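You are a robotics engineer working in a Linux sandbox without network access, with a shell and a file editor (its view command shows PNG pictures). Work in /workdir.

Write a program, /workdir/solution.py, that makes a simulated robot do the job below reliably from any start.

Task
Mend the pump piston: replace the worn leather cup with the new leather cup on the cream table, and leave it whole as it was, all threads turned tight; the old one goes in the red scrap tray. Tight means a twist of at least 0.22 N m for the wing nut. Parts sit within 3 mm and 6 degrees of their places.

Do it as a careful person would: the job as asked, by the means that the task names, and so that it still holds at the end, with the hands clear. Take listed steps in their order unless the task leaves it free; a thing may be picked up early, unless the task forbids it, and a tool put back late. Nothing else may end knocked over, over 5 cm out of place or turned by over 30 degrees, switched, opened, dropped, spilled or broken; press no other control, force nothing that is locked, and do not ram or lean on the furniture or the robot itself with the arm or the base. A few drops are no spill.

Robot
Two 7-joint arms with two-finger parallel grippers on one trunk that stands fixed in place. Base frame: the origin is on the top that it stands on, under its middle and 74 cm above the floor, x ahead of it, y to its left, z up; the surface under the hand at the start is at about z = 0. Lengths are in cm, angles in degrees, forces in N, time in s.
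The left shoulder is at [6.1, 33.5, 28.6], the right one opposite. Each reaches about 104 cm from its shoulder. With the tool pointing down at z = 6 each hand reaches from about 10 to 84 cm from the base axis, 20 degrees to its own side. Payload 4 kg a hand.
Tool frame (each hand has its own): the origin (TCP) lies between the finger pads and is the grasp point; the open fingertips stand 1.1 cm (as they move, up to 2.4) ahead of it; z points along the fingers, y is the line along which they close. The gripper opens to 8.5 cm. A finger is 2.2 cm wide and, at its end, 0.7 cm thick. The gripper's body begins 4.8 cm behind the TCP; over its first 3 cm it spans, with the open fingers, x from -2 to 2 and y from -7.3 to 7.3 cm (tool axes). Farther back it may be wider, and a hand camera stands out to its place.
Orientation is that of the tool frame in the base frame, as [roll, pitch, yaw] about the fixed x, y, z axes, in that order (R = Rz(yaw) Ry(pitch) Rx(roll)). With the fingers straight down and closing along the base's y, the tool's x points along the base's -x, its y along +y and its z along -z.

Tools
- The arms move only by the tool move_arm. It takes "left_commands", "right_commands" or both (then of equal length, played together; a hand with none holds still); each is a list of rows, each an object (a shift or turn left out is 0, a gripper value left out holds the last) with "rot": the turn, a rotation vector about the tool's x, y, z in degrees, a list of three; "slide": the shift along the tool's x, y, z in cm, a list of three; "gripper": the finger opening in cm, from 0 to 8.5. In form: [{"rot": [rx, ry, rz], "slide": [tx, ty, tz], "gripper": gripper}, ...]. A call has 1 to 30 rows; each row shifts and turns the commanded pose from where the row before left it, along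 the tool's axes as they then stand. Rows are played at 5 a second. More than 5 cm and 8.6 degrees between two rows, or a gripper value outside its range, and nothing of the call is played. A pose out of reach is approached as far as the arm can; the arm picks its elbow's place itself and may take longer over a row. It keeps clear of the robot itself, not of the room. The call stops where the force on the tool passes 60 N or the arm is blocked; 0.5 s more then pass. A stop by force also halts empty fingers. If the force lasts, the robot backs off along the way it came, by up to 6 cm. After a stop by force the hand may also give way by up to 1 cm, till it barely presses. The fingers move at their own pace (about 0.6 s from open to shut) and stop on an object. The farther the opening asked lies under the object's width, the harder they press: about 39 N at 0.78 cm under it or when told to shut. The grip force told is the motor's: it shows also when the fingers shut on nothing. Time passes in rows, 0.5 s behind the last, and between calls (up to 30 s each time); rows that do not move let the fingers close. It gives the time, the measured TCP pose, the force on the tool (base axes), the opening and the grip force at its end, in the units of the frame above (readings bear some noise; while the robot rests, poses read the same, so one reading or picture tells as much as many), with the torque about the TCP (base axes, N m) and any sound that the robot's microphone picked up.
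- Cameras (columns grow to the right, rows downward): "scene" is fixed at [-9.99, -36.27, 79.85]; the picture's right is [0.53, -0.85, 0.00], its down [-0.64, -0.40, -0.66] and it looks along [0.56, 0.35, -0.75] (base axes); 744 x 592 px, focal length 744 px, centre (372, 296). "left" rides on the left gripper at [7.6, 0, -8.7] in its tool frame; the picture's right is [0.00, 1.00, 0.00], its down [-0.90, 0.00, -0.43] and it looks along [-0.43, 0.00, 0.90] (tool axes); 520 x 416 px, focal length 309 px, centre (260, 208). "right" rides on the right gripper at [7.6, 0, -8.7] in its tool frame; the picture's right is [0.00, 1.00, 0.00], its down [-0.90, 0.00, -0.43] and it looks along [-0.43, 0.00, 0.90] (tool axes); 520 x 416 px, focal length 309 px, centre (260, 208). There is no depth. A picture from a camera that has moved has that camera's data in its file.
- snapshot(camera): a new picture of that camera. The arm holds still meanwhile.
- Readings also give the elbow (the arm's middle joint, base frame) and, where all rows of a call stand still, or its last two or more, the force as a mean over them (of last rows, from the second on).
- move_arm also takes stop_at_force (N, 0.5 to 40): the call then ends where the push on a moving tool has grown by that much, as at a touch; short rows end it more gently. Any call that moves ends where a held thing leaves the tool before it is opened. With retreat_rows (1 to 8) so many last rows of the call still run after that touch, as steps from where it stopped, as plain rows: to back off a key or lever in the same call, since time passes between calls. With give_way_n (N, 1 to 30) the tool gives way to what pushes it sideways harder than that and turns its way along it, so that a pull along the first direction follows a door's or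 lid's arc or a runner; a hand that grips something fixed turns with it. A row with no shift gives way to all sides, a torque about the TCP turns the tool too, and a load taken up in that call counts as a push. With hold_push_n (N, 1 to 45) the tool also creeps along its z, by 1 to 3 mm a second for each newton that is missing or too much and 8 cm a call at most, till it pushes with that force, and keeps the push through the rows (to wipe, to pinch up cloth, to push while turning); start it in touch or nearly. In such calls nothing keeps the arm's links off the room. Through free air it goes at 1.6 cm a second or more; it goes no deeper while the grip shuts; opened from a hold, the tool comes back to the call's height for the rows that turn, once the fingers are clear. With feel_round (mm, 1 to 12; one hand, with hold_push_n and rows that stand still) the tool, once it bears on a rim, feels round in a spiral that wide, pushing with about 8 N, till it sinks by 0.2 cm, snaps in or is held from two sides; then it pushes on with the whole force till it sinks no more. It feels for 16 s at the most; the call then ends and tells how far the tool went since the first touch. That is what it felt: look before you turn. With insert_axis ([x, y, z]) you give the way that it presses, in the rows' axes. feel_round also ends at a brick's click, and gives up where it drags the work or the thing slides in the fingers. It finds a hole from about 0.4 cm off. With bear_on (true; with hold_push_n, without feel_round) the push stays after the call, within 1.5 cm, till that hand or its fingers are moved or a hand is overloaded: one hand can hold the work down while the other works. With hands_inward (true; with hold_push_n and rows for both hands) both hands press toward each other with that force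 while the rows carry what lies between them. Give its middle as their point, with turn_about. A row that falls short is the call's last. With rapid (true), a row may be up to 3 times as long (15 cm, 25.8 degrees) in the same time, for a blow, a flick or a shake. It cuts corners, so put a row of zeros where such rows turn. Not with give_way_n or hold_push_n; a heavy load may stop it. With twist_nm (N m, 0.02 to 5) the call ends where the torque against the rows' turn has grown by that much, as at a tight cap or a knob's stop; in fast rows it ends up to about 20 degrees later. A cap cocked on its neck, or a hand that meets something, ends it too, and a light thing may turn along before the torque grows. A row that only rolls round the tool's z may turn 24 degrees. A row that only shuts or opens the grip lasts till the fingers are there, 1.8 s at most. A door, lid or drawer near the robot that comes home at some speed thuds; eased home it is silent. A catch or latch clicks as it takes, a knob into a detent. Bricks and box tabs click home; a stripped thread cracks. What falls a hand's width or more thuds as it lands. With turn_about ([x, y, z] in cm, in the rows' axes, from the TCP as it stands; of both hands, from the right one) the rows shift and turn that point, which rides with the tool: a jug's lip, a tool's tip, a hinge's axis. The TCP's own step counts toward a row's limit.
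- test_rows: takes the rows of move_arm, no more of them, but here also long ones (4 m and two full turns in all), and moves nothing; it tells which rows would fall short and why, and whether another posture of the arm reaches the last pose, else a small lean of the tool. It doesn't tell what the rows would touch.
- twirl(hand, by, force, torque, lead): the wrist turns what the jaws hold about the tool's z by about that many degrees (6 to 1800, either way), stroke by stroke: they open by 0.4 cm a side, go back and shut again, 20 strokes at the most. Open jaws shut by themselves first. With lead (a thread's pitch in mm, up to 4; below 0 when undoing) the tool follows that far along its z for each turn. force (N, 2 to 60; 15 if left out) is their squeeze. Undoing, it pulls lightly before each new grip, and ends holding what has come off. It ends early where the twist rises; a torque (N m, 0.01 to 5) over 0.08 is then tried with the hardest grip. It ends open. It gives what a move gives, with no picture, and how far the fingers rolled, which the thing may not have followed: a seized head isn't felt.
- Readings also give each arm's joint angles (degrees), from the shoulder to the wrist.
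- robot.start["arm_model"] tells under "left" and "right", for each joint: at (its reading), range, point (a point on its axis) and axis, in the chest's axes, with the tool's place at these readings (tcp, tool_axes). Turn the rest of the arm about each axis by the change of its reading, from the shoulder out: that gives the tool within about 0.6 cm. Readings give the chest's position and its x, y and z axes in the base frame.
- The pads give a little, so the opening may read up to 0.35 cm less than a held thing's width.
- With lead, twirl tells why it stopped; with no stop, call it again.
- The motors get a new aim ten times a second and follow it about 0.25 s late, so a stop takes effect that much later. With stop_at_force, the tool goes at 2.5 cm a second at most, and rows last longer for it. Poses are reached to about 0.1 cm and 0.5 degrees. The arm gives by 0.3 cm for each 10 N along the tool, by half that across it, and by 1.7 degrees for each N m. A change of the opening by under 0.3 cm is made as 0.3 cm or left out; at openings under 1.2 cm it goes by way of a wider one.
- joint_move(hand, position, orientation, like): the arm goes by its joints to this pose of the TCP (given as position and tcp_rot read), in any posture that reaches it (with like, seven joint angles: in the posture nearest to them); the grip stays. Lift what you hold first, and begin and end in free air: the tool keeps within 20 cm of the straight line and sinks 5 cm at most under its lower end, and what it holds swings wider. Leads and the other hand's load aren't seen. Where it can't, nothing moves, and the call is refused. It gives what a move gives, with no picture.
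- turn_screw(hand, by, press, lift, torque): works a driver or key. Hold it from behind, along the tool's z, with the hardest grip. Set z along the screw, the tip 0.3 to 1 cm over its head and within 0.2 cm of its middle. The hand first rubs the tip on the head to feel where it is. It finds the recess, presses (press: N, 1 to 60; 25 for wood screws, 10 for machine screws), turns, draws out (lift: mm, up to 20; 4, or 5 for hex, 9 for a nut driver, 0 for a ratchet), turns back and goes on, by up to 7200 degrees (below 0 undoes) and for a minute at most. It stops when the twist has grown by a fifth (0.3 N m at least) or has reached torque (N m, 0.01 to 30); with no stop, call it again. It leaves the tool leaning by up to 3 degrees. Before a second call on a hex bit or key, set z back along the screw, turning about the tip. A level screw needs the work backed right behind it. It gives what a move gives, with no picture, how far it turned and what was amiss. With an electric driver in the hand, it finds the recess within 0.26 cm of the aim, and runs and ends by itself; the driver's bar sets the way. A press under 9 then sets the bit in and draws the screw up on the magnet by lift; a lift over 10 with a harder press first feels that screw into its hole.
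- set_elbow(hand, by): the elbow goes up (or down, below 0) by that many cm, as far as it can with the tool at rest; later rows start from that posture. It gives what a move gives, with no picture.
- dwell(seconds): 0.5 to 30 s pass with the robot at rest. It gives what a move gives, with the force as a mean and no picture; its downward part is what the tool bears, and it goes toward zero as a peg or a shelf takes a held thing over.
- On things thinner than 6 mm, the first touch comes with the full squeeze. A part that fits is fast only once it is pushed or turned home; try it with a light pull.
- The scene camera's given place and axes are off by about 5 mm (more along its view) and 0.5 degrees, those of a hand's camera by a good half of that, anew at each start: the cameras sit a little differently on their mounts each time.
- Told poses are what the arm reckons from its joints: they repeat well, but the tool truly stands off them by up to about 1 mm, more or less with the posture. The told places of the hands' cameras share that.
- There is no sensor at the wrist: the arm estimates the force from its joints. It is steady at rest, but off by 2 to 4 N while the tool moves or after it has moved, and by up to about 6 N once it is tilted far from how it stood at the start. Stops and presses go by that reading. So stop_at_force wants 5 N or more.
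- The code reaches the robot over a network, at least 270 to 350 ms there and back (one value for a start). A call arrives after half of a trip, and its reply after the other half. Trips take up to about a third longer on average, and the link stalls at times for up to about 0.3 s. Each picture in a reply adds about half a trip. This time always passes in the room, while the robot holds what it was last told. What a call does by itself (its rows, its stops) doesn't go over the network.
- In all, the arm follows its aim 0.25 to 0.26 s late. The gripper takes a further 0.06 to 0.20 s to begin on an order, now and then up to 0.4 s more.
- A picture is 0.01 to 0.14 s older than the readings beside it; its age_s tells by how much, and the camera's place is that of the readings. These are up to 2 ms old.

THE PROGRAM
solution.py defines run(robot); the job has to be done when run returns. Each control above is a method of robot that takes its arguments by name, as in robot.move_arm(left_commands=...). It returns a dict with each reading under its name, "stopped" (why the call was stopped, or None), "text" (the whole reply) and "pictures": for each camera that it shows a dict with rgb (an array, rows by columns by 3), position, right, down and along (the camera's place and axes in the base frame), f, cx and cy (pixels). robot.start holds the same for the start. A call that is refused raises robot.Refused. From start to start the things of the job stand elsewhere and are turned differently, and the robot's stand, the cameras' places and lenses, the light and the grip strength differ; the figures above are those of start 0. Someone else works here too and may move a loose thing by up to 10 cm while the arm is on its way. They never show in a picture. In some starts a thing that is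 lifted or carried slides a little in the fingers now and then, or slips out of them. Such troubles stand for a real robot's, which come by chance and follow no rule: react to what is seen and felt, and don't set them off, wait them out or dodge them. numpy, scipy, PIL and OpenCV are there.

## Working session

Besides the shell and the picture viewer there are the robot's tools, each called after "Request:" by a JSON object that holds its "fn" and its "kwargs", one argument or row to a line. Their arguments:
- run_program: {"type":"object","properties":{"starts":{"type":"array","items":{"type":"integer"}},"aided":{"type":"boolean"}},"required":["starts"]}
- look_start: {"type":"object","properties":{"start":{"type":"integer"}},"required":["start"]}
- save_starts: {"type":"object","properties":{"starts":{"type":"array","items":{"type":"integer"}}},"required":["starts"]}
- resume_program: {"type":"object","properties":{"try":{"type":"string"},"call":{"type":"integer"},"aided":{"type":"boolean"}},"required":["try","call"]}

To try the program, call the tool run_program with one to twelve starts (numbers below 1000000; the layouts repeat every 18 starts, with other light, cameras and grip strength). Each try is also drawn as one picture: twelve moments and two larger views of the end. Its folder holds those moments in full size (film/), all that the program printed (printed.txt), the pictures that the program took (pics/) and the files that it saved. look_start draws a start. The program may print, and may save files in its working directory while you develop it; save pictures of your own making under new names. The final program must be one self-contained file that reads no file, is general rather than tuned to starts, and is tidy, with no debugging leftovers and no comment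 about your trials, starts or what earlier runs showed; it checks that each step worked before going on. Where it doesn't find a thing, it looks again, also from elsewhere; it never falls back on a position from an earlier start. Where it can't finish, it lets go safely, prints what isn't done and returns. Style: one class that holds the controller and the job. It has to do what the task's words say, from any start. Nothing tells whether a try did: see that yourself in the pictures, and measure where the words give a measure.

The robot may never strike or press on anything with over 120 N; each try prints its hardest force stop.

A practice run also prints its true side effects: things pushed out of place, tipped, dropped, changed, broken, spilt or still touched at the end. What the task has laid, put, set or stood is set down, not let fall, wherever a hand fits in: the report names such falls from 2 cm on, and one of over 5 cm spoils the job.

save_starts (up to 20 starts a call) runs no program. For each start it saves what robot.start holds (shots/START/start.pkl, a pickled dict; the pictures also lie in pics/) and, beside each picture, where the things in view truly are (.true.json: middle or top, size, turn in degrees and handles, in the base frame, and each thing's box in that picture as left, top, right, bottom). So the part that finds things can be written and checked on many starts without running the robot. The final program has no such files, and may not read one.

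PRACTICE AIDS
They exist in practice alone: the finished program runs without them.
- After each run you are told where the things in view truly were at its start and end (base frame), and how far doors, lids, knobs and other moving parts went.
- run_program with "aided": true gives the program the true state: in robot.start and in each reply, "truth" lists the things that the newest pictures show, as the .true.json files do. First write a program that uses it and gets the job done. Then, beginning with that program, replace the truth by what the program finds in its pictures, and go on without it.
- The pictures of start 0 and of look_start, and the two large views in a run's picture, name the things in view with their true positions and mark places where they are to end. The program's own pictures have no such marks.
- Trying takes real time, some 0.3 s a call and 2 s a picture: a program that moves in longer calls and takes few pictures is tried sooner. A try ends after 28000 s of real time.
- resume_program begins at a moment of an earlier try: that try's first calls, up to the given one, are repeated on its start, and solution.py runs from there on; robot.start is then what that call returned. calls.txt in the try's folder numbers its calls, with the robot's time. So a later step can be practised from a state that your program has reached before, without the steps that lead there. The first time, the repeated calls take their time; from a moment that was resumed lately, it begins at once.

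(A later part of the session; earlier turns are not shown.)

```bash
cd /workdir && sed -n 331,800p dev/hand.py; cat dev/debug.py; cat dev/build.sh; cat dev/ed.py
```

```text
                yield pose
        raise RuntimeError(f'the {item.name} is nowhere to be seen')

    def locate(self, item, closer=lambda pose: [], views=()):
        """Come down over a thing look by look, till it lies still where it is expected. Gives its pose.

        closer gives the tool poses to look from, after the one high above the thing.
        """
        level, sightings = 1, self.sightings(item, views)
        for _ in range(3 * TRIES):
            if item.name not in self.places:
                self.places[item.name], level = next(sightings), 0
            expected = self.places[item.name]
            stances = [overlooking(expected), *closer(expected)]
            level = min(level, len(stances) - 1)
            self.travel(stances[level])
            pose = self.find(self.look(), item)
            if pose is None:
                if level == 0:
                    del self.places[item.name]
                level = max(level - 1, 0)
                continue
            self.note(item, pose)
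            shift = shift_of(item, pose, expected)
            if shift < stances[level][2, 3] / 20:
                level += 1
            elif shift > 3:
                level = min(level, 1 if shift < 15 else 0)
            if level == len(stances):
                return pose
        raise RuntimeError(f'the {item.name} cannot be made out')

    def on_rod(self, item):
        """Look at the piston from above. Gives the part's pose if it is the topmost on the rod, else None."""
        others = [(BARE_PISTON, self.places[PISTON.name])]
        rises = np.arange(0, ROD_TOP - item.seat + 0.2, 0.2)
        starts = list(product(rises, range(0, 180, 6))) if item.period else rises[:, None]
        for twist in (0, 70):
            self.travel(above(self.rod, CLEAR + 1, twist), item.wide)
            view = self.look()
            pose, score, _ = fit([view], item.shape, at_height(self.rod, item.seat), (0, 0, 3, 0, 0, 2 * item.period),
                                 others=others, starts=starts)
            if score > SEEN and pose[2, 3] > item.seat - 0.5 and coloured(view, item, pose, others) > item.share:
                return pose
        return None

    def measure_grip(self):
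        """Measure how the held part sits between the fingers; tells whether it was seen there."""
        self.require_hold()
        item, view = self.held, self.look()
        squash = np.diag([1, self.gap / (2 * item.radius) if item.squeeze else 1, 1, 1])
        starts = product(np.arange(-0.9, 1, 0.15), (0,), np.arange(-0.6, 0.7, 0.3), range(-15, 16, 5),
                         *([range(-40, 41, 10)] if item.period else []))
        pose, score, _ = fit([view], item.shape, self.tool @ squash @ self.in_hand,
                             (0.2, 0.1, 0.1, 0, 1.5, 15 if item.period else 0),
                             self.tool @ frame(middle_of(item, self.in_hand)), starts=list(starts))
        if score > SEEN:
            self.in_hand = inv(self.tool @ squash) @ pose
        return score > SEEN

    # Handling loose parts

    def held_foot(self):
        return foot_of(self.held, self.tool @ self.in_hand)

    def is_empty(self):
        """Empty fingers either meet or get to the opening asked and press on nothing."""
        return self.held is None or self.gap < 0.3 or self.readings['right_gripper_force'] < 2.5

    def require_hold(self):
        if self.held and self.is_empty():
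            raise RuntimeError(f'the {self.held.name} is not between the fingers')

    def grip(self, item, pose):
        self.jaws(item.squeeze)
        self.held, self.lay_as, self.in_hand = item, pose, inv(self.tool) @ pose
        self.in_hand[1, 3] -= middle_of(item, self.in_hand)[1]
        self.places.pop(item.name, None)
        self.require_hold()

    def forget_hold(self):
        if self.held:
            self.places[self.held.name] = self.tool @ self.in_hand
        self.held = None

    def release(self):
        self.forget_hold()
        self.jaws(min(8.5, self.gap + 1.6))

    def pick(self, item, ways):
        """Take a part from the table in the best of the ways for its pose."""
        def approach(way, pose):
            return [backed(way.tool, (way.tool[2, 3] - CLEAR) / way.tool[2, 2]),
                    backed(way.tool, HOVER if is_upright(pose) else 5)]

        self.jaws(item.wide)
        pose = self.locate(item, lambda pose: approach(self.choose(ways(pose), item), pose))
        way = self.choose(ways(pose), item)
        self.tried.append(way.tool)
        if way.gap > self.gap + 0.3 or norm(turn_of(inv(way.tool) @ self.tool)) > 5:
            self.travel(approach(way, pose)[-1], way.gap)
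        self.creep(way.tool, 8)
        require(self.is_at(way.tool, 1.2 if way.worth else 0.5), f'the fingers cannot get round the {item.name}')
        seen = self.find(self.look(), item)
        require(seen is None or not 0.8 < shift_of(item, seen, pose) < 6, f'the {item.name} has moved')
        self.grip(item, pose)
        self.lay_as = about(way.tool, frame(turn=(0, way.swing, 0))) @ pose
        self.go(lifted(backed(self.tool, 1.5), 1), 1.0)
        self.require_hold()

    def set_down(self, pose):
        """Lower the held part till it or the hand touches, let go and look at it."""
        item, tool = self.held, pose @ inv(self.in_hand)
        tool = lifted(tool, max(0, -apply(tool, hand_points(self.gap))[:, 2].min()))
        self.creep(lifted(tool, 0.7), 10)
        self.creep(lifted(tool, -0.6), 6, 0.15)
        self.require_hold()
        if not self.is_at(tool, 1.0):
            self.vote(tool[:3, 3], 4, -20)
            raise RuntimeError(f'something is in the way under the {item.name}')
        self.release()
        self.go(at_height(self.tool, 11))
        seen = self.find(self.look(), item)
        self.note(item, self.locate(item) if seen is None else seen)

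    def lay(self, place):
        """Set the held part down at a place. One that will lie on its side is turned so that it can be righted."""
        item, rate, ways = self.held, self.rater(), []
        for yaw in range(0, 360, 15):
            pose = resting(item, self.lay_as, yaw, place)
            worth = max(map(rate, rightings(item, pose))) if tilt_of(pose) > 80 and item is not WORN_CUP else 0
            ways.append(SimpleNamespace(tool=pose @ inv(self.in_hand), gap=self.gap + 1.6, worth=worth, pose=pose))
        way = self.choose(ways)
        self.travel(lifted(way.tool, 4))
        self.measure_grip()
        self.set_down(way.pose)
        if not is_upright(self.places[item.name]):
            self.tried.append(way.tool)

    def is_held_squarely(self):
        skew = wrap(yaw_of(self.in_hand), 180) if self.held.period else 0
        return self.in_hand[2, 2] < -0.96 and abs(skew) < 12

    # Working on the rod

    def turn_nut(self, angle, **options):
        """Turn the hand about the rod as the thread leads; above 0 undoes."""
        parts = np.linspace(0, angle, int(abs(angle) / 8.4) + 2)
        return self.play(rows_along([about(self.rod, frame((0, 0, THREAD_PITCH * part / 360), (0, 0, part))) @ self.tool
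                                     for part in parts]), **options)

    def nut_grasp(self, height, yaw):
        return grasp(NUT, at_height(self.rod, height), yaw)

    def regrip_nut(self, height, yaw):
        """Let go of the nut, turn back round its wings and take it again."""
        self.jaws(ROUND_WINGS)
        self.settle(self.nut_grasp(height, yaw), 0.15)
        self.jaws(NUT.squeeze)
        require(self.gap > 1.5, 'the fingers have missed the wing nut')

    def nut_is_free(self):
        """Pull lightly: a nut that is still on the thread holds the hand down."""
        before = self.tool[2, 3]
        self.play([{'slide': [0, 0, -0.1]}] * 3)
        free = self.tool[2, 3] - before > 0.09
        if not free:
            self.play([{'slide': [0, 0, 0.3]}])
        return free

    def unscrew(self, pose):
        """Undo the nut by half turns till it comes off the thread, and keep hold of it."""
        first = easy_yaw(pose) - 90
        yaw, height = first + wrap(yaw_of(pose) - first, 180), pose[2, 3]
        self.travel(lifted(self.nut_grasp(height, yaw), 3), ROUND_WINGS)
        self.creep(self.nut_grasp(height, yaw), 10)
        for _ in range(24):
            self.regrip_nut(height, yaw)
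            stroke = min(180, first + 200 - yaw)
            self.turn_nut(stroke)
            height = min(height + THREAD_PITCH * stroke / 360, ROD_TOP)
            if self.nut_is_free():
                self.grip(NUT, self.tool @ inv(self.nut_grasp(0, 0)) @ self.rod)
                return
            yaw += stroke - 180
        raise RuntimeError('the wing nut does not come off')

    def take_off(self, item, pose, lean):
        """Take a part off the rod."""
        if item is NUT:
            self.unscrew(pose)
        else:
            pose = at_height(pose, item.seat) if pose[2, 3] < item.seat + 0.3 else pose
            tool = grasp(item, pose, easy_yaw(pose), lean)
            self.travel(at_height(tool, 15))
            self.settle(tool)
            self.grip(item, pose)
        self.lay_as = np.eye(4)
        self.creep(lifted(self.tool, OFF_ROD - self.held_foot()), 15)
        self.require_hold()
        require(self.held_foot() > ROD_TOP + 1, f'the {item.name} sticks on the rod')

    def aim_at_rod(self, twist):
        """Hold the part upright just over the rod. Gives its pose there."""
        yaw = easy_yaw(self.rod) + twist + yaw_of(self.tool @ self.in_hand) - yaw_of(self.tool)
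        self.travel(at_height(self.rod, OFF_ROD) @ frame(turn=(0, 0, yaw)) @ inv(self.in_hand))
        require(self.measure_grip(), f'the {self.held.name} cannot be made out between the fingers')
        pose = at_height(self.rod, ROD_TOP + 0.5) @ frame(turn=(0, 0, yaw_of(self.tool @ self.in_hand)))
        self.settle(pose @ inv(self.in_hand), 0.08)
        return pose

    def slide_on(self):
        """Slide the held part down the rod to its seat, feeling round where it catches."""
        item, pose = self.held, self.aim_at_rod(0)
        self.creep(at_height(pose, item.seat - 0.5) @ inv(self.in_hand), 6, 0.15)
        for _ in range(3):
            self.require_hold()
            if self.held_foot() > item.seat + 0.2:
                self.play([{}] * 5, hold_push_n=6, feel_round=5, insert_axis=(-self.tool[2, :3]).tolist())
        require(self.held_foot() < item.seat + 0.5, f'the {item.name} does not go down the rod')
        self.release()

    def pull_tight(self, idle):
        """Turn on in small steps while the nut resists; tells whether it is tight.

        The twist that the nut bore is by how much the reading drops as the fingers let go.
        """
        for step in range(36):
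            self.turn_nut(-2)
            loaded = self.twist
            if loaded - idle > TIGHT + 0.05:
                self.jaws(ROUND_WINGS)
                if loaded - self.twist > TIGHT:
                    return True
                self.jaws(NUT.squeeze)
            elif step >= 6 and loaded - idle < 0.2:
                break
        return False

    def screw_on(self):
        """Start the held nut on the thread, run it down by half turns and pull it tight."""
        pose = self.aim_at_rod(90)
        self.creep(at_height(pose, ROD_TOP - 0.6) @ inv(self.in_hand), 6, 0.1)
        self.require_hold()
        wings, easy, height = yaw_of(pose) - yaw_of(self.tool), easy_yaw(pose), ROD_TOP
        self.turn_nut(-180)
        idle = [self.twist]
        require(not self.nut_is_free(), 'the wing nut has not caught the thread')
        self.require_hold()
        self.forget_hold()
        yaw = easy + 90 + wrap(yaw_of(self.tool) + wings - easy - 90, 180)
        for _ in range(20):
            height = max(height - THREAD_PITCH / 2, NUT.seat)
            self.regrip_nut(height, yaw)
            for _ in range(6):
                left = wrap(yaw_of(self.tool) - easy) + 90
                if left < 4:
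                    break
                if self.turn_nut(-left, twist_nm=0.4):
                    idle.append(self.twist)
                elif self.pull_tight(np.median(idle)):
                    return
            yaw = yaw_of(self.tool) + 180
        raise RuntimeError('the wing nut does not come tight')

    # The steps of the job

    def park_left_hand(self):
        start, parked = tool_pose(self.readings, 'left'), pointing((36, 20, 70), -25, -35)
        self.play(rows_along(glide(start, parked, 4.0), gap=2.0), 'left')
        require(self.readings['left_position'][2] > 55, 'the left hand is not out of the way')

    def survey(self):
        """Find the piston, correct the hand camera by it, map the free table and find the tray and the new cup."""
        self.mount, self.places = np.eye(4), {}
        self.locate(PISTON, views=[make_view(self.robot.start['pictures']['scene'])])
        views = []
        for height, twists in ((HIGH, range(-150, 151, 60)), (ROD_TOP + 3, (90, 0, -90))):
            for twist in twists:
                self.travel(above(self.rod, height, twist), 8.5)
                views.append(self.look())
        starts = [(x, y, 0, 0, 0, 0, 0, 0, 0) for x, y in product(np.arange(-0.6, 0.7, 0.2), repeat=2)]
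        pose, score, self.mount = fit(views[1:6:3] + views[6:], WHOLE_PISTON, self.places[PISTON.name],
                                      (1, 1, 0, 0, 0, 3, 0.3, 0.3, 0.3, 0.4, 0.4, 0.4), starts=starts)
        require(score > SEEN, 'the piston cannot be measured')
        self.note(PISTON, pose)
        for item in (WORN_CUP, FOLLOWER, NUT):
            self.places[item.name] = at_height(pose, item.seat)
        for view in views:
            view.pose = view.pose @ self.mount
        for item in (TRAY, NEW_CUP):
            self.locate(item, views=views)

    def seek_on_rod(self, item):
        """The part's pose on the rod, or None if it is not there."""
        last = self.places.get(item.name, self.rod)
        return self.on_rod(item) if norm(last[:2, 3] - self.rod[:2, 3]) < 4 else None

    def fetch(self, item, on_rod, lean=0):
        """Take a part from the rod if it is there, else from the table."""
        if on_rod is not None:
            self.take_off(item, on_rod, lean)
        elif item is WORN_CUP:
            self.pick(item, lambda pose: grasps(item, pose, lean))
        else:
            self.pick(item, lambda pose: grasps(item, pose) + rightings(item, pose))

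    def set_aside(self, item):
        on_rod = self.seek_on_rod(item)
        if on_rod is None:
            self.locate(item)
        else:
            self.fetch(item, on_rod)
            self.measure_grip()
            self.lay(self.free_spot())

    def is_scrapped(self):
        self.locate(TRAY)
        return self.floor_at(middle_of(WORN_CUP, self.locate(WORN_CUP))) == TRAY_FLOOR

    def scrap(self):
        """Lay the worn cup in the tray. The hand leans to reach a tray that stands far off."""
        lean = np.clip(1.3 * (norm(self.places[TRAY.name][:2, 3] - SHOULDER[:2]) - 64), 0, 30)
        self.fetch(WORN_CUP, self.seek_on_rod(WORN_CUP), lean)
        self.measure_grip()
        tray = self.locate(TRAY, lambda pose: [at_height(overlooking(pose), CLEAR)])
        self.lay(apply(tray, (0, 0, TRAY_FLOOR)))
        require(self.is_scrapped(), 'the worn cup does not lie in the tray')

    def check_tray(self):
        if not self.is_scrapped():
            self.scrap()

    def fetch_squarely(self, item, on_rod):
        """Get a part upright into the hand. One that has fallen over or lies in a tight place is laid anew first."""
        for _ in range(TRIES):
            self.fetch(item, on_rod)
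            if self.is_held_squarely():
                self.measure_grip()
                return
            self.lay(self.free_spot())
            on_rod = None
        raise RuntimeError(f'the {item.name} cannot be stood up')

    def refit(self, item):
        def is_seated(pose):
            return pose is not None and pose[2, 3] < item.seat + 0.3

        on_rod = self.seek_on_rod(item)
        if is_seated(on_rod) and item is not NUT:
            return
        self.fetch_squarely(item, on_rod)
        if item is NUT:
            self.screw_on()
        else:
            self.slide_on()
        require(is_seated(self.on_rod(item)), f'the {item.name} is not seen on its seat')

    def let_go(self):
        """Set down what the hand holds, on the open table if it can, open the fingers and lift them clear."""
        if not self.is_empty() and self.creep(at_height(self.tool, CLEAR), 15):
            with suppress(RuntimeError):
                self.lay(self.free_spot())
        if not self.is_empty():
            self.creep(at_height(self.tool, 0), 6, 0.3)
        self.release()
        self.creep(at_height(self.tool, max(self.tool[2, 3], CLEAR)), 15)

    def attempt(self, step, *parts):
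        """Do a step, again after a setback; tells whether it is done."""
        for _ in range(TRIES):
            try:
                step(*parts)
                return True
            except (RuntimeError, self.robot.Refused) as trouble:
                print(f'Setback: {trouble}.')
            self.let_go()
            if self.bumps > 1:
                break
        return False

    def mend(self):
        steps = [('park the left hand', self.park_left_hand),
                 ('find the parts', self.survey),
                 ('take off the wing nut', self.set_aside, NUT),
                 ('take off the follower', self.set_aside, FOLLOWER),
                 ('lay the worn cup in the tray', self.scrap),
                 ('fit the new cup', self.refit, NEW_CUP),
                 ('fit the follower', self.refit, FOLLOWER),
                 ('screw the wing nut tight', self.refit, NUT),
                 ('check the tray again', self.check_tray)]
        while steps and self.attempt(*steps[0][1:]):
            del steps[0]
        self.go(at_height(self.tool, HIGH))
        print(f'Not done: {", ".join(step[0] for step in steps)}.' if steps else
              'The piston is mended and the worn cup lies in the tray.')


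def run(robot):
    PistonMender(robot).mend()


# ---- development logging (not part of the final program)
import pickle as _pickle, time as _time, traceback as _tb
_LOG=open('log.txt','w'); _S=SimpleNamespace(depth=0,n=0,shots=[],truth={},me=None)
def _f(x):
    if isinstance(x,SimpleNamespace): return getattr(x,'name','view') if not hasattr(x,'tool') else f'way{_f(x.tool)} g{x.gap:.1f} w{x.worth:.1f} s{getattr(x,"swing",0):.0f}'
    if isinstance(x,np.ndarray) and x.shape==(4,4): return f'<{x[0,3]:.2f},{x[1,3]:.2f},{x[2,3]:.2f} y{yaw_of(x):.0f} t{tilt_of(x):.1f}>'
    if isinstance(x,np.ndarray): return str(np.round(x,2).tolist()) if x.size<8 else 'arr'
    if isinstance(x,(tuple,list)): return '('+','.join(map(_f,x[:6]))+')'
    if isinstance(x,(float,np.floating)): return f'{x:.2f}'
    return 'fn' if callable(x) else str(x)
def _log(*a): print(' '*_S.depth+' '.join(map(str,a)),file=_LOG,flush=True)
def _wrap(name,fn,pre=True):
    def w(*a,**k):
        b=[x for x in a if not isinstance(x,PistonMender)]
        if pre: _log('>',name,*map(_f,b))
        _S.depth+=1
        try: r=fn(*a,**k)
        except RuntimeError as e:
            if not hasattr(e,'seen'): e.seen=1; _log('!!',e)
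            raise
        finally: _S.depth-=1
        if not pre or r is not None: _log('=',name,*([] if pre else [_f(x) for x in b[1:3]]),'->',_f(r))
        return r
    return w
class _Robot:
    def __init__(s,r): s.r=r; s.start=r.start; s.Refused=r.Refused
    def __getattr__(s,n):
        def call(**k):
            o=getattr(s.r,n)(**k); _S.n+=1
            if n=='test_rows' and 'short' in o['text']: _log(f'#{_S.n} test',o['text'][22:130])
            for t in o.get('truth',[]):
                if 'centre' in t and not (t['name']=='leather cup' and abs(t['centre'][2]-5)<.15 and t['tilt']<3):
                    old=_S.truth.get(t['name']); _S.truth[t['name']]=t
                    if n=='snapshot' and t['name'] not in('leaflet','piston spacer') and getattr(_S,'shown',{}).get(t['name'])!=(t['centre'],t['yaw'],t['tilt']):
                        _log('  T',t['name'],t['centre'],'y',t['yaw'],'t',t['tilt']); _S.shown={**getattr(_S,'shown',{}),t['name']:(t['centre'],t['yaw'],t['tilt'])}
            if n=='snapshot':
                m=_S.me; _S.shots.append(dict(n=_S.n,cam=k['camera'],pic=dict(o['pictures'][k['camera']]),gap=m.gap,mount=m.mount,camera=m.camera,places=dict(m.places),held=m.held and m.held.name,in_hand=m.in_hand,truth=dict(_S.truth)))
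                _log(f'#{_S.n} snap',k['camera'])
            elif 'right_position' in o:
                h='left' if 'left_commands' in k else 'right'; rows=k.get(h+'_commands',[])
                ex=[l[:110] for l in o['text'].split('\n') if not l.startswith(('left_','right_','time','chest')) and 'joints allow' not in l]
                R=Rotation.from_euler('xyz',o[h+'_tcp_rot'],degrees=True).as_matrix()
                _log(f'#{_S.n}',n if n!='move_arm' else f'{h[0]}{len(rows)}',o['time'],o[h+'_position'],f'y{yaw_of(R):.0f} l{180-tilt_of(R):.0f}','F',o[h+'_wrist_force'],'Mz',o[h+'_moment'][2],'g',o[h+'_finger_gap'],o[h+'_gripper_force'],'j7',o[h+'_joint angles'][6],'el',[round(x) for x in o[h+'_elbow']],*[f'{a}={b}' for a,b in k.items() if 'commands' not in a and a!='insert_axis'],ex or '')
            return o
        return call
for _n in 'locate on_rod measure_grip grip pick lay set_down unscrew take_off aim_at_rod slide_on pull_tight screw_on survey set_aside scrap refit let_go nut_is_free stand_up find is_scrapped'.split():
    if hasattr(PistonMender,_n): setattr(PistonMender,_n,_wrap(_n,getattr(PistonMender,_n)))
_fit=fit
def fit(*a,**k):
    r=_fit(*a,**k)
    if 'starts' in k: _log('= fit',_f(r),'in tool',_f(inv(_S.me.tool)@r[0]) if _S.me.held else '')
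    return r
PistonMender.choose=_wrap('choose',PistonMender.choose,False) if 0 else (lambda f: lambda s,*a: (lambda r: (_log('= choose',_f(r)),r)[1])(f(s,*a)))(PistonMender.choose)
identify=_wrap('identify',identify,False); coloured=_wrap('coloured',coloured,False)
_ov=PistonMender.other_views
def _ov2(s):
    for i,v in enumerate(_ov(s)):
        _log('> other_views',i); yield v
PistonMender.other_views=_ov2
def _main(m): m.mend()
def run(robot):
    m=_S.me=PistonMender(_Robot(robot))
    try: _main(m)
    except Exception: _log(_tb.format_exc()); print(_tb.format_exc()[-100:])
    finally: _pickle.dump(dict(shots=_S.shots,votes=m.table_votes,places=m.places),open('dbg.pkl','wb'))
#!/bin/bash
# build.sh [debug [extra.py]]
cd /workdir
cat dev/sight.py dev/hand.py > solution.py
if [ "$1" = debug ]; then cat dev/debug.py $2 >> solution.py; fi
python -c "import ast;ast.parse(open('solution.py').read())" && wc -l solution.py
def sub(s,a,b,new):
    i=s.index(a); j=s.index(b,i) if b else len(s)
    return s[:i]+new+s[j:]
def rep(s,a,b):
    assert s.count(a)==1,(a,s.count(a)); return s.replace(a,b)
```

```bash
cd /workdir && ls runs | tail -30; cat dev/lg.sh; cat dev/rep.py; cat dev/resume.py dev/toss.py; cat dev/dv.py; cat /tmp/t7.py | head -60; ls -la /tmp/*.pkl
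```

```text
024_start47
024_start60
024_start64
024_start79
024_start99
025_start99
026_start1001
026_start1002
026_start1003
026_start1004
026_start1005
026_start1006
026_start1007
026_start1008
026_start1009
026_start1010
026_start1011
026_start1012
027_start2017
027_start2018
027_start2019
027_start2020
027_start2021
027_start2022
027_start2023
027_start2024
027_start2025
027_start2026
027_start2027
027_start2028
#!/bin/bash
# lg.sh run from to
awk -v a=$2 -v b=$3 '{ if (match($0,/#[0-9]+ /)) n=substr($0,RSTART+1,RLENGTH-2)+0; if (n>=a && n<=b) print }' /workdir/runs/$1/log.txt | sed -e 's/^ *//' -e 's/ el \[[^]]*\]//' -e 's/stop_at_force=/s/' -e 's/ Mz [^ ]*//' -e 's/,<0.00,0.00,0.00 y-0 t0.0>//' -e 's/right hand out of reach, approached as far as the arm can/OOR/' -e 's/(right hand): the force on the tool changed by as much as was asked.*/touch/' -e 's/; the commanded pose.*//' -e 's/, /,/g' | grep -v -e "^= coloured" -e "^> find" -e "^= find" -e "snap right" -e "measure_grip" | cut -c1-${4:-170}
"""compact report of runs: rep.py 014"""
import sys,glob,re,numpy as np
for r in sorted(glob.glob(f'/workdir/runs/{sys.argv[1]}_start*'),key=lambda r:int(r.split('start')[-1])):
    L=open(r+'/log.txt').read().split('\n'); print('==',r.split('/')[-1])
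    n=0; out=[]; grips=[]; rods=[]; pulls=[]; z=None; T=None; tool=None; tight=[]; intight=False
    for i,l in enumerate(L):
        t=l.strip()
        m=re.match(r'#(\d+) \S+ ([\d.]+) \[([^\]]*)\] y(\S+)',t)
        if m:
            n=int(m[1]); p=np.array(eval(m[3])); 
            if L[i-1].strip().startswith('> nut_is_free'): pulls.append(round(p[2]-tool[2],2))
            tool=p
            if intight: tight.append(re.search(r'Mz (\S+)',t)[1])
            if 'out of reach' in t or 'blocked' in t or '60 N' in t or 'left the tool' in t: out.append(f'#{n} '+t[t.rindex('['):][:130])
        if t.startswith('> pull_tight'): intight=True; tight.append('|idle'+t.split()[-1])
        if t.startswith('= pull_tight'): intight=False
        if t.startswith('!!'): out.append(f'#{n} {t}')
        if t.startswith(('> stand_up','Traceback')): out.append(f'#{n} {t}')
        if t.startswith('> other_views') and n>45: out.append(f'#{n} {t}')
        if t.startswith('= fit') and 'in tool <' in t:
            m=re.match(r'= fit \(<([^ ]*) y\S+ t(\S+)>,([\d.-]+),.*in tool <([^ ]*)',t); grips.append(m[3]+'/'+m[4].split(',')[1])
        elif t.startswith('= fit'):
            m=re.match(r'= fit \(<([^ ]*) y\S+ t(\S+)>,([\d.-]+),(<.*>)\)',t); rods.append((m[1]+' '+m[4] if not rods else m[1].split(',')[2])+'/'+m[3])
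    print('  rod',*rods); print('  grip',*grips); print('  pulls',*pulls,' tight',*tight,' feel',sum('feel_round' in l for l in L))
    for o in out: print('   ',o)

def _resumed(robot,name,n):
    d=_pickle.load(open(f'/workdir/runs/{name}/dbg.pkl','rb')); s=[s for s in d['shots'] if s['n']<=n+2][-1]
    robot.start={**robot.start,'pictures':{'right':s['pic']}}
    m=PistonMender(robot); m.camera,m.mount,m.places,m.table_votes=s['camera'],s['mount'],dict(s['places']),d['votes']
    return m
def run(robot):
    m=_S.me=_resumed(_Robot(robot),*_FROM)
    try: _main(m)
    except Exception: _log(_tb.format_exc()); print(_tb.format_exc()[-100:])
    finally: _pickle.dump(dict(shots=_S.shots,votes=m.table_votes,places=m.places),open('dbg.pkl','wb'))

def _toss(m,item,dist,ang,back,forth,z,twist=70):
    """drop a part at a place (dist, angle from the piston's long axis), turned over by back+forth"""
    def ways(pose): return [grasp_way(item,pose,t,-back,0) for t in ((90,270) if item is NUT and back else (0,180) if item is NUT else range(0,360,30))]
    if m.held and back: m.lay(m.free_spot())
    if not m.held: m.pick(item,ways)
    P=apply(m.places['piston'],(dist*np.cos(np.radians(ang)),dist*np.sin(np.radians(ang)),z))
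    c=[SimpleNamespace(tool=frame(P-apply(pointing((0,0,0),y,forth),middle_of(item,m.in_hand)))@pointing((0,0,0),y,forth),gap=8,worth=0) for y in range(0,360,15)]
    m.travel(m.choose(c).tool); m.jaws(8.5); m.forget_hold(); m.go(at_height(m.tool,17))
def _case(m,item,*a):
    _log('@@ case',item.name,a)
    try: _toss(m,item,*a)
    except RuntimeError as e: _log('@@ toss failed',e); m.let_go()
    n=_S.n; _log('@@ tossed',n); m.bumps=0
    ok=m.attempt(lambda: m.fetch_squarely(item,m.seek_on_rod(item))); _log('@@ result',ok,_S.n-n,'calls')
"""offline helpers for dbg.pkl of the real program"""
import sys,pickle,glob,time,cv2,numpy as np
exec(open('/workdir/dev/sight.py').read()); exec(open('/workdir/dev/hand.py').read())
NAMES={'wing nut':NUT,'brass follower':FOLLOWER,'worn leather cup':WORN_CUP,'leather cup':NEW_CUP,'red scrap tray':TRAY}
def load(r): return pickle.load(open(f'/workdir/runs/{r}/dbg.pkl','rb'))
def shot(d,n): return [s for s in d['shots'] if s['n']==n][0]
def tool(s): return camera_pose(s['pic'])@inv(s['camera'])
def V(s,mount=None):
    v=make_view(s['pic'],s['mount'] if mount is None else mount,tool(s),s['gap']) if s['cam']=='right' else make_view(s['pic'])
    v.rgb=s['pic']['rgb']; return v
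def draw(view,items,P,h,out=400,mask=True):
    u,v=project(view,np.array(P,float)); r=h*view.f/((np.array(P)-view.pose[:3,3])@view.pose[:3,2]); k=out/2/r
    rgb=view.rgb.copy()
    if mask: rgb[view.clear==0]=rgb[view.clear==0]*.6+np.array([0,0,90])
    im=cv2.warpAffine(rgb,np.array([[k,0,out/2-u*k],[0,k,out/2-v*k]]),(out,out),flags=cv2.INTER_CUBIC)
    for i,(sh,po) in enumerate(items):
        pts=outline(view,sh,po,[x for j,x in enumerate(items) if j!=i])[0][:,:3]
        for q in (project(view,apply(po,pts))-[u,v])*k+out/2: cv2.circle(im,tuple(int(x) for x in np.round(q*4)),3,(0,255,255),-1,cv2.LINE_AA,2)
    return im
def save(ims,cols=4,path='/tmp/a.png'):
    ims=list(ims)+[np.zeros_like(ims[0])]*(-len(ims)%cols)
    cv2.imwrite(path,np.vstack([np.hstack(ims[i:i+cols]) for i in range(0,len(ims),cols)])[...,::-1])
def F(x): return f'<{x[0,3]:.2f},{x[1,3]:.2f},{x[2,3]:.2f} y{yaw_of(x):.0f} t{tilt_of(x):.1f}>'
import pickle,numpy as np
R=pickle.load(open('/tmp/feat.pkl','rb')); A={k:np.array([r[k] for r in R]) for k in R[0]}
ok=A['ok']; old=(A['sc']>.25)&(A['col']>.4)&A['free']
print('true',ok.sum(),'kept',(old&ok).sum(),'false',(~ok).sum(),'kept',(old&~ok).sum())
for name,x in dict(sc=A['sc'],col=A['col'],shown=A['shown'],gin=A['gin'],g30=A['g30'],g50=A['g50'],ratio=A['gin']/(A['gring']+.002),r30=A['g30']/(A['gring']+.002),r75=A['g50']/(A['gring75']+.002),d50=A['d50'],dr=A['d50']/A['dr50']).items():
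    print(name,'true',np.percentile(x[ok&old],[0,2,10,50]).round(3),'false',np.percentile(x[~ok&old],[50,75,90,100]).round(3))
print('lost true',[(r['r'][-8:],r['n'],round(r['sc'],2),round(r['col'],2),bool(r['free'])) for r,o in zip(R,old) if r['ok'] and not o][:12])
-rw-r--r-- 1 agent agent    243657 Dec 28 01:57 /tmp/det.pkl
-rw-r--r-- 1 agent agent    112874 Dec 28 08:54 /tmp/feat.pkl
-rw-r--r-- 1 agent agent    115076 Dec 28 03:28 /tmp/fp.pkl
-rw-r--r-- 1 agent agent     97356 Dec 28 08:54 /tmp/nutset.pkl
-rw-r--r-- 1 agent agent 228449755 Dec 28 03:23 /tmp/nutviews.pkl
```

```bash
cd /workdir && cat dev/nutset.py; cat /tmp/t6.py; grep -n '!!' runs/027_start2021/log.txt | head -40
```

```text
"""labelled nut candidates -> /tmp/nutset.pkl"""
exec(open('/workdir/dev/dv.py').read())
import re,random
from multiprocessing import Pool
def job(r):
    d=load(r); out=[]; random.seed(1)
    ss=[s for s in d['shots'] if s['held'] is None and 'piston' in s['places'] and 'wing nut' in s['truth'] and s['truth']['wing nut']['centre'][2]<3 and s['cam']=='right']
    odd=[s for s in ss if s['truth']['wing nut']['tilt']>20]; ev=[s for s in ss if s['truth']['wing nut']['tilt']<=20]
    for s in random.sample(odd,min(25,len(odd)))+random.sample(ev,min(5,len(ev))):
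        v=V(s); m=PistonMender.__new__(PistonMender); m.places=s['places']; o=[(PISTON.bulk,s['places']['piston'])]; T=s['truth']['wing nut']
        for p in blobs(v,NUT,5):
            if (d['votes'][norm(GRID-p,axis=2)<7.6]<0).mean()>.65: continue
            pose,sc=identify(v,NUT,(*p,m.floor_at(p)),o)
            if sc>.24: out.append((r,s['n'],pose,sc,bool(norm(middle_of(NUT,pose)[:2]-T['centre'][:2])<1.8)))
    return out
rs=[r.split('/')[-1] for a in ('019','020','022','024','026') for r in glob.glob(f'/workdir/runs/{a}_start*')]+['016_start11']
with Pool(2) as p: res=sum(p.map(job,rs,1),[])
n=0; ids=[]; acc=[]
for l in open('/workdir/runs/027_start2021/log.txt'):
    t=l.strip(); m=re.match(r'#(\d+) snap',t)
    if m: n=int(m[1])
    m=re.match(r'= identify wing nut \(([^)]*)\) -> \(<([^ ]*) y(\S+) t(\S+)>,([\d.-]+)\)',t)
    if m: ids.append(m)
    if t.startswith('= find'):
        acc+=[(n,eval(m[1])) for m in ids if m[2] in t][:1]; ids=[]
d=load('027_start2021'); tr={134,234,261,462,469,560,567,645,649,1154}; fa={292,296,303,373,417,459,488,532,589,594,631,635,952,1001,1043,1150,330,511}
for n,p in acc:
    if n in tr|fa:
        s=shot(d,n); pose,sc=identify(V(s),NUT,p,[(PISTON.bulk,s['places']['piston'])]); res.append(('027_start2021',n,pose,sc,n in tr))
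pickle.dump(res,open('/tmp/nutset.pkl','wb')); print(len(res),sum(r[4] for r in res))
exec(open('/workdir/dev/dv.py').read())
res=pickle.load(open('/tmp/nutset.pkl','rb')); cur=None; R=[]
for r,n,pose,sc,ok in res:
    if cur!=r: d=load(r); cur=r; last=None
    if last!=n: s=shot(d,n); v=V(s); last=n; im=cv2.GaussianBlur(np.log(v.rgb.astype(np.float32)+20),(0,0),1.0); G=np.sqrt(sum((cv2.Scharr(im,cv2.CV_32F,*o,scale=1/32)**2).sum(2) for o in((1,0),(0,1))))
    o=[(PISTON.bulk,s['places']['piston'])]
    hull=cv2.convexHull(project(v,apply(pose,NUT.shape.edges[:,:3])).clip(-999,9999).astype(np.int32))
    dist=norm(pose[:3,3]-v.pose[:3,3])
    away=cv2.distanceTransform(cv2.fillConvexPoly(np.ones_like(v.clear),hull,0),cv2.DIST_L2,3)*dist/v.f
    ins=(away==0)&(v.clear>0); ring=(away>.5)&(away<1.5)&(v.clear>0)
    if ins.sum()<10 or ring.sum()<10: continue
    e,w=outline(v,NUT.shape,pose,o)
    if len(e)<5: continue
    px=strokes(v,e,pose)[0]; g=map_coordinates(G,px.T[::-1],order=1)
    R.append(dict(r=r,n=n,ok=ok,sc=sc,col=coloured(v,NUT,pose,o),free=stands_free(v,NUT,pose),dist=dist,shown=w.sum(),
      gin=np.median(G[ins]),gring=np.median(G[ring]),gring75=np.percentile(G[ring],75),g30=np.percentile(g,30),g50=np.median(g),
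      d50=np.median(v.tint[3][ins]),dr50=np.median(v.tint[3][ring])))
pickle.dump(R,open('/tmp/feat.pkl','wb'))
200:  !! the wing nut is not between the fingers
1414:  !! the wing nut is not between the fingers
1734:   !! the wing nut cannot be made out
2049:  !! the wing nut is not between the fingers
2225:  !! the wing nut has not caught the thread
2287:   !! the wing nut is not between the fingers
2639:   !! the wing nut is not between the fingers
2823:   !! something is in the way of the hand
```

```bash
cd /workdir && dev/lg.sh 027_start2021 215 300 150 | grep -v identify | head -130
```

```text
> grip follower <40.05,-4.82,-0.00 y-0 t0.0>
#216 r1 477.4 [40.02,-4.89,3.74] y-135 l0 F [0.6,-1.4,0.7] g 2.4 43.1 j7 -7.4 
#217 r4 479.0 [39.97,-4.87,6.25] y-135 l0 F [0.7,-1.5,-2.5] g 2.4 42.3 j7 -6.6 
= fit (<39.96,-4.77,2.48 y0 t0.1>,0.68) in tool <-0.03,0.09,3.75 y-135 t179.4>
> slide_on
> aim_at_rod 0
#219 r4 481.5 [39.96,-4.84,16.57] y-135 l0 F [2.3,0.1,-2.3] g 2.4 43.1 j7 -3.4 
#220 r5 483.3 [28.45,5.17,16.07] y-120 l1 F [1.6,0.8,-2.8] g 2.4 42.8 j7 -11.3 
= fit (<28.39,5.28,12.27 y15 t0.5>,0.64) in tool <-0.02,0.09,3.75 y-135 t179.2>
#222 r4 485.8 [28.52,4.99,14.85] y-120 l1 F [1.1,-1.0,-1.2] g 2.4 43.0 j7 -11.1 s12 
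#223 r2 487.0 [28.43,5.24,14.93] y-120 l1 F [0.9,-1.2,-0.6] g 2.4 42.6 j7 -11.3 s12 
#224 r2 488.3 [28.43,5.24,14.83] y-120 l1 F [0.3,-1.7,-1.1] g 2.4 43.0 j7 -11.3 s12 
= aim_at_rod -> <28.46,5.11,11.10 y15 t0.0>
#225 r30 490.5 [28.42,5.21,14.3] y-120 l1 F [0.7,-0.8,0.5] g 2.4 42.8 j7 -11.6 s6 ['stopped in row 7 touch
#226 r5 497.1 [28.45,5.01,10.93] y-120 l1 F [1.4,-2.4,1.5] g 2.4 42.3 j7 -13.0 hold_push_n=6 feel_round=5 ['the right tool went since the first touch:
#227 r1 498.3 [28.45,5.02,10.92] y-120 l1 F [1.6,-2.0,0.9] g 4.0 0.0 j7 -13.0 
> on_rod follower
#228 r3 499.7 [28.43,5.07,17.5] y-120 l0 F [-0.3,1.2,0.4] g 4.99 0.1 j7 -10.0 
= fit (<28.46,5.11,7.25 y-0 t0.0>,0.65) in tool 
= on_rod -> <28.46,5.11,7.25 y-0 t0.0>
> refit wing nut
> pick wing nut fn
#230 r1 501.4 [28.42,5.08,17.55] y-120 l0 F [0.0,-0.7,0.5] g 4.51 0.1 j7 -9.9 
> locate wing nut fn
= choose way<19.82,15.49,2.64 y-46 t180.0> g4.5 w-0.0 s0
#232 r10 504.7 [19.86,15.57,17.44] y-47 l0 F [1.7,-0.7,0.0] g 4.51 0.0 j7 38.6 
#233 r2 506.1 [19.8,15.48,16.53] y-47 l0 F [-0.8,-0.6,-0.3] g 4.51 0.1 j7 38.0 
= choose way<20.34,16.09,2.33 y-134 t138.0> g6.9 w3.5 s110
#236 r12 511.4 [29.25,25.19,16.49] y-134 l0 F [0.3,0.5,-1.3] g 4.51 0.1 j7 -28.2 
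#237 r7 513.3 [29.25,25.22,16.51] y-134 l17 F [0.0,-1.9,0.8] g 4.51 0.0 j7 -22.4 ['OOR: row 3 (row 3: joint 4,6 at its end (1 is at the sh']
= choose way<20.24,16.10,2.33 y-135 t138.0> g6.9 w3.5 s110
#240 r4 521.5 [22.68,18.24,16.61] y-134 l0 F [0.2,-0.8,0.1] g 4.51 0.1 j7 -32.4 
#241 r6 523.5 [22.63,18.38,16.47] y-134 l35 F [-1.1,-0.2,0.2] g 4.51 0.1 j7 -26.8 ['OOR: row 5 (row 5: joint 6 at its end (1 is at the shoul']
#242 r12 527.9 [22.44,18.27,7.87] y-135 l40 F [-1.1,-2.5,1.6] g 4.51 0.0 j7 -26.1 s12 ['OOR: row 10 (row 10: joint 6 at its end (1 is at the sho']
= locate -> <19.73,15.56,2.03 y-46 t180.0>
= choose way<20.18,15.99,2.33 y-136 t138.0> g6.9 w3.5 s110
#245 r3 535.8 [22.55,17.95,6.1] y-136 l42 F [-1.3,-1.1,1.8] g 6.91 0.1 j7 -27.1 s12 
#246 r11 538.8 [20.28,16.04,2.35] y-136 l42 F [-1.3,-1.4,1.1] g 6.91 0.1 j7 -27.1 s8 
> grip wing nut <19.73,15.56,2.03 y-46 t180.0>
#248 r1 547.9 [20.26,16.05,2.33] y-136 l42 F [-1.8,-1.1,1.7] g 5.21 42.7 j7 -27.1 
#249 r4 549.6 [20.98,16.76,4.44] y-136 l42 F [-1.8,-3.2,1.2] g 5.21 43.1 j7 -27.2 
> lay [40.0,-5.0,0.0]
= choose way<40.46,-6.89,1.55 y-76 t112.2> g6.8 w0.0 s0
#251 r5 551.4 [21.06,16.73,13.0] y-136 l42 F [-1.4,-1.5,-1.2] g 5.21 42.4 j7 -31.1 ['OOR: row 3 (row 3: joint 6 at its end (1 is at the shoul']
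#252 r7 553.6 [20.92,16.81,16.52] y-136 l0 F [1.9,0.0,-2.2] g 5.21 42.2 j7 -41.5 
#253 r9 556.2 [40.48,-6.99,16.6] y-77 l0 F [0.6,0.7,-0.1] g 5.21 42.7 j7 43.2 
#254 r10 559.1 [40.52,-6.86,16.53] y-76 l68 F [1.0,-1.3,-2.7] g 5.21 42.7 j7 93.7 
#255 r12 564.5 [40.41,-6.87,5.46] y-76 l68 F [0.7,-0.3,-0.1] g 5.21 42.5 j7 100.2 s12 
= fit (<40.28,-6.27,4.78 y-169 t70.9>,0.49) in tool <-0.44,0.09,0.71 y-91 t41.6>
> set_down <40.34,-6.37,0.97 y-166 t70.0>
#257 r4 567.4 [40.5,-7.03,4.01] y-77 l68 F [0.8,-0.3,-3.0] g 5.21 42.7 j7 100.7 s10 
#258 r10 570.3 [40.29,-6.88,2.73] y-77 l68 F [0.6,-1.1,-2.0] g 5.21 42.7 j7 101.5 s6 
#259 r1 571.7 [40.3,-6.89,2.74] y-77 l68 F [0.7,-1.1,-1.6] g 6.88 0.0 j7 101.5 
#260 r4 573.3 [40.26,-6.89,11.07] y-77 l68 F [0.0,-0.9,-1.9] g 6.88 0.1 j7 95.6 
> pick wing nut fn
#262 r1 580.3 [40.28,-6.89,11.04] y-77 l68 F [0.1,-0.9,-1.8] g 4.49 0.0 j7 95.6 
> locate wing nut fn
= choose way<39.59,-3.86,2.64 y-164 t180.0> g4.5 w-0.0 s0
#264 r3 582.2 [40.32,-6.92,16.52] y-77 l68 F [0.4,0.4,-2.0] g 4.49 0.0 j7 91.7 
#265 r10 585.0 [40.31,-6.9,16.57] y-77 l0 F [0.8,-1.1,0.2] g 4.49 0.0 j7 43.5 
#266 r12 588.2 [39.55,-3.82,16.45] y-164 l0 F [1.5,-0.3,1.0] g 4.49 0.1 j7 -34.1 
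= choose way<39.37,-3.38,2.33 y-163 t180.0> g5.4 w-0.0 s0
#269 r2 596.6 [39.43,-3.62,16.53] y-163 l0 F [-0.6,0.1,-0.3] g 4.49 0.0 j7 -33.0 
= choose way<39.45,-3.37,2.33 y-167 t180.0> g5.4 w-0.0 s0
#272 r11 609.5 [39.42,-3.64,7.31] y-166 l0 F [0.1,0.0,-0.5] g 4.49 0.1 j7 -38.4 s12 
= locate -> <39.72,-4.52,1.48 y15 t129.0>
= choose way<39.42,-3.40,2.33 y-165 t180.0> g5.4 w-0.0 s0
#275 r2 613.1 [39.45,-3.58,7.34] y-165 l0 F [1.1,0.2,0.0] g 5.47 0.1 j7 -38.2 s12 
#276 r12 616.3 [39.4,-3.37,2.28] y-165 l0 F [1.0,-0.4,-0.3] g 5.47 0.2 j7 -39.1 s8 
> grip wing nut <39.72,-4.52,1.48 y15 t129.0>
#278 r1 621.2 [39.43,-3.39,2.42] y-165 l0 F [0.1,0.1,3.1] g 1.84 42.4 j7 -39.3 
#279 r4 622.8 [39.36,-3.4,4.74] y-165 l0 F [1.5,-1.0,0.3] g 1.8 43.0 j7 -38.6 
> lay [40.0,-5.0,0.0]
= choose way<40.01,-5.00,2.42 y180 t179.9> g3.4 w5.6 s0
#281 r4 625.2 [40.06,-4.99,6.45] y180 l0 F [0.1,0.0,-0.2] g 1.8 42.2 j7 -47.3 s12 
= fit (<40.19,-5.82,5.20 y8 t128.9>,0.18) in tool <0.14,1.04,1.21 y171 t50.8>
> set_down <40.00,-6.17,1.48 y-0 t129.0>
#283 r8 629.0 [39.92,-5.19,3.16] y180 l0 F [0.9,-1.0,0.6] g 1.48 43.1 j7 -47.8 s10 
#284 r11 631.4 [39.98,-5.09,2.61] y180 l0 F [0.0,0.4,1.7] g 1.48 42.9 j7 -47.9 s6 ['stopped in row 7 touch
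#285 r1 632.8 [39.98,-5.1,2.58] y180 l0 F [0.3,0.2,0.9] g 3.12 0.0 j7 -47.9 
#286 r4 634.5 [40.01,-5.07,11.06] y180 l0 F [-1.0,0.8,-0.9] g 3.12 0.0 j7 -46.0 
> pick wing nut fn
#288 r1 643.2 [39.99,-5.08,11.0] y180 l0 F [-0.9,0.8,-0.9] g 4.51 0.1 j7 -46.0 
> locate wing nut fn
= choose way<32.92,-2.93,2.31 y-92 t169.0> g6.8 w3.5 s68
#290 r3 645.1 [40.01,-5.18,16.55] y180 l0 F [0.8,-0.2,0.0] g 4.51 0.0 j7 -44.7 
#291 r13 648.5 [32.91,-0.1,16.46] y-92 l11 F [1.3,-0.8,0.6] g 4.51 0.1 j7 14.9 
= choose way<33.91,-22.45,2.73 y-89 t138.0> g6.9 w3.5 s99
#294 r5 657.4 [33.0,-0.16,31.09] y-92 l11 F [0.3,-0.8,-0.3] g 4.51 0.1 j7 21.4 
#295 r13 660.8 [33.97,-24.2,31.0] y-162 l15 F [0.5,1.1,-0.2] g 4.51 0.1 j7 7.1 
= choose way<33.60,-21.22,2.71 y120 t169.0> g6.8 w3.5 s68
#298 r3 666.9 [32.75,-19.89,31.0] y-153 l15 F [0.9,-0.5,0.4] g 4.51 0.1 j7 8.8 
= choose way<33.33,-21.22,2.71 y128 t169.0> g6.8 w3.5 s68
```

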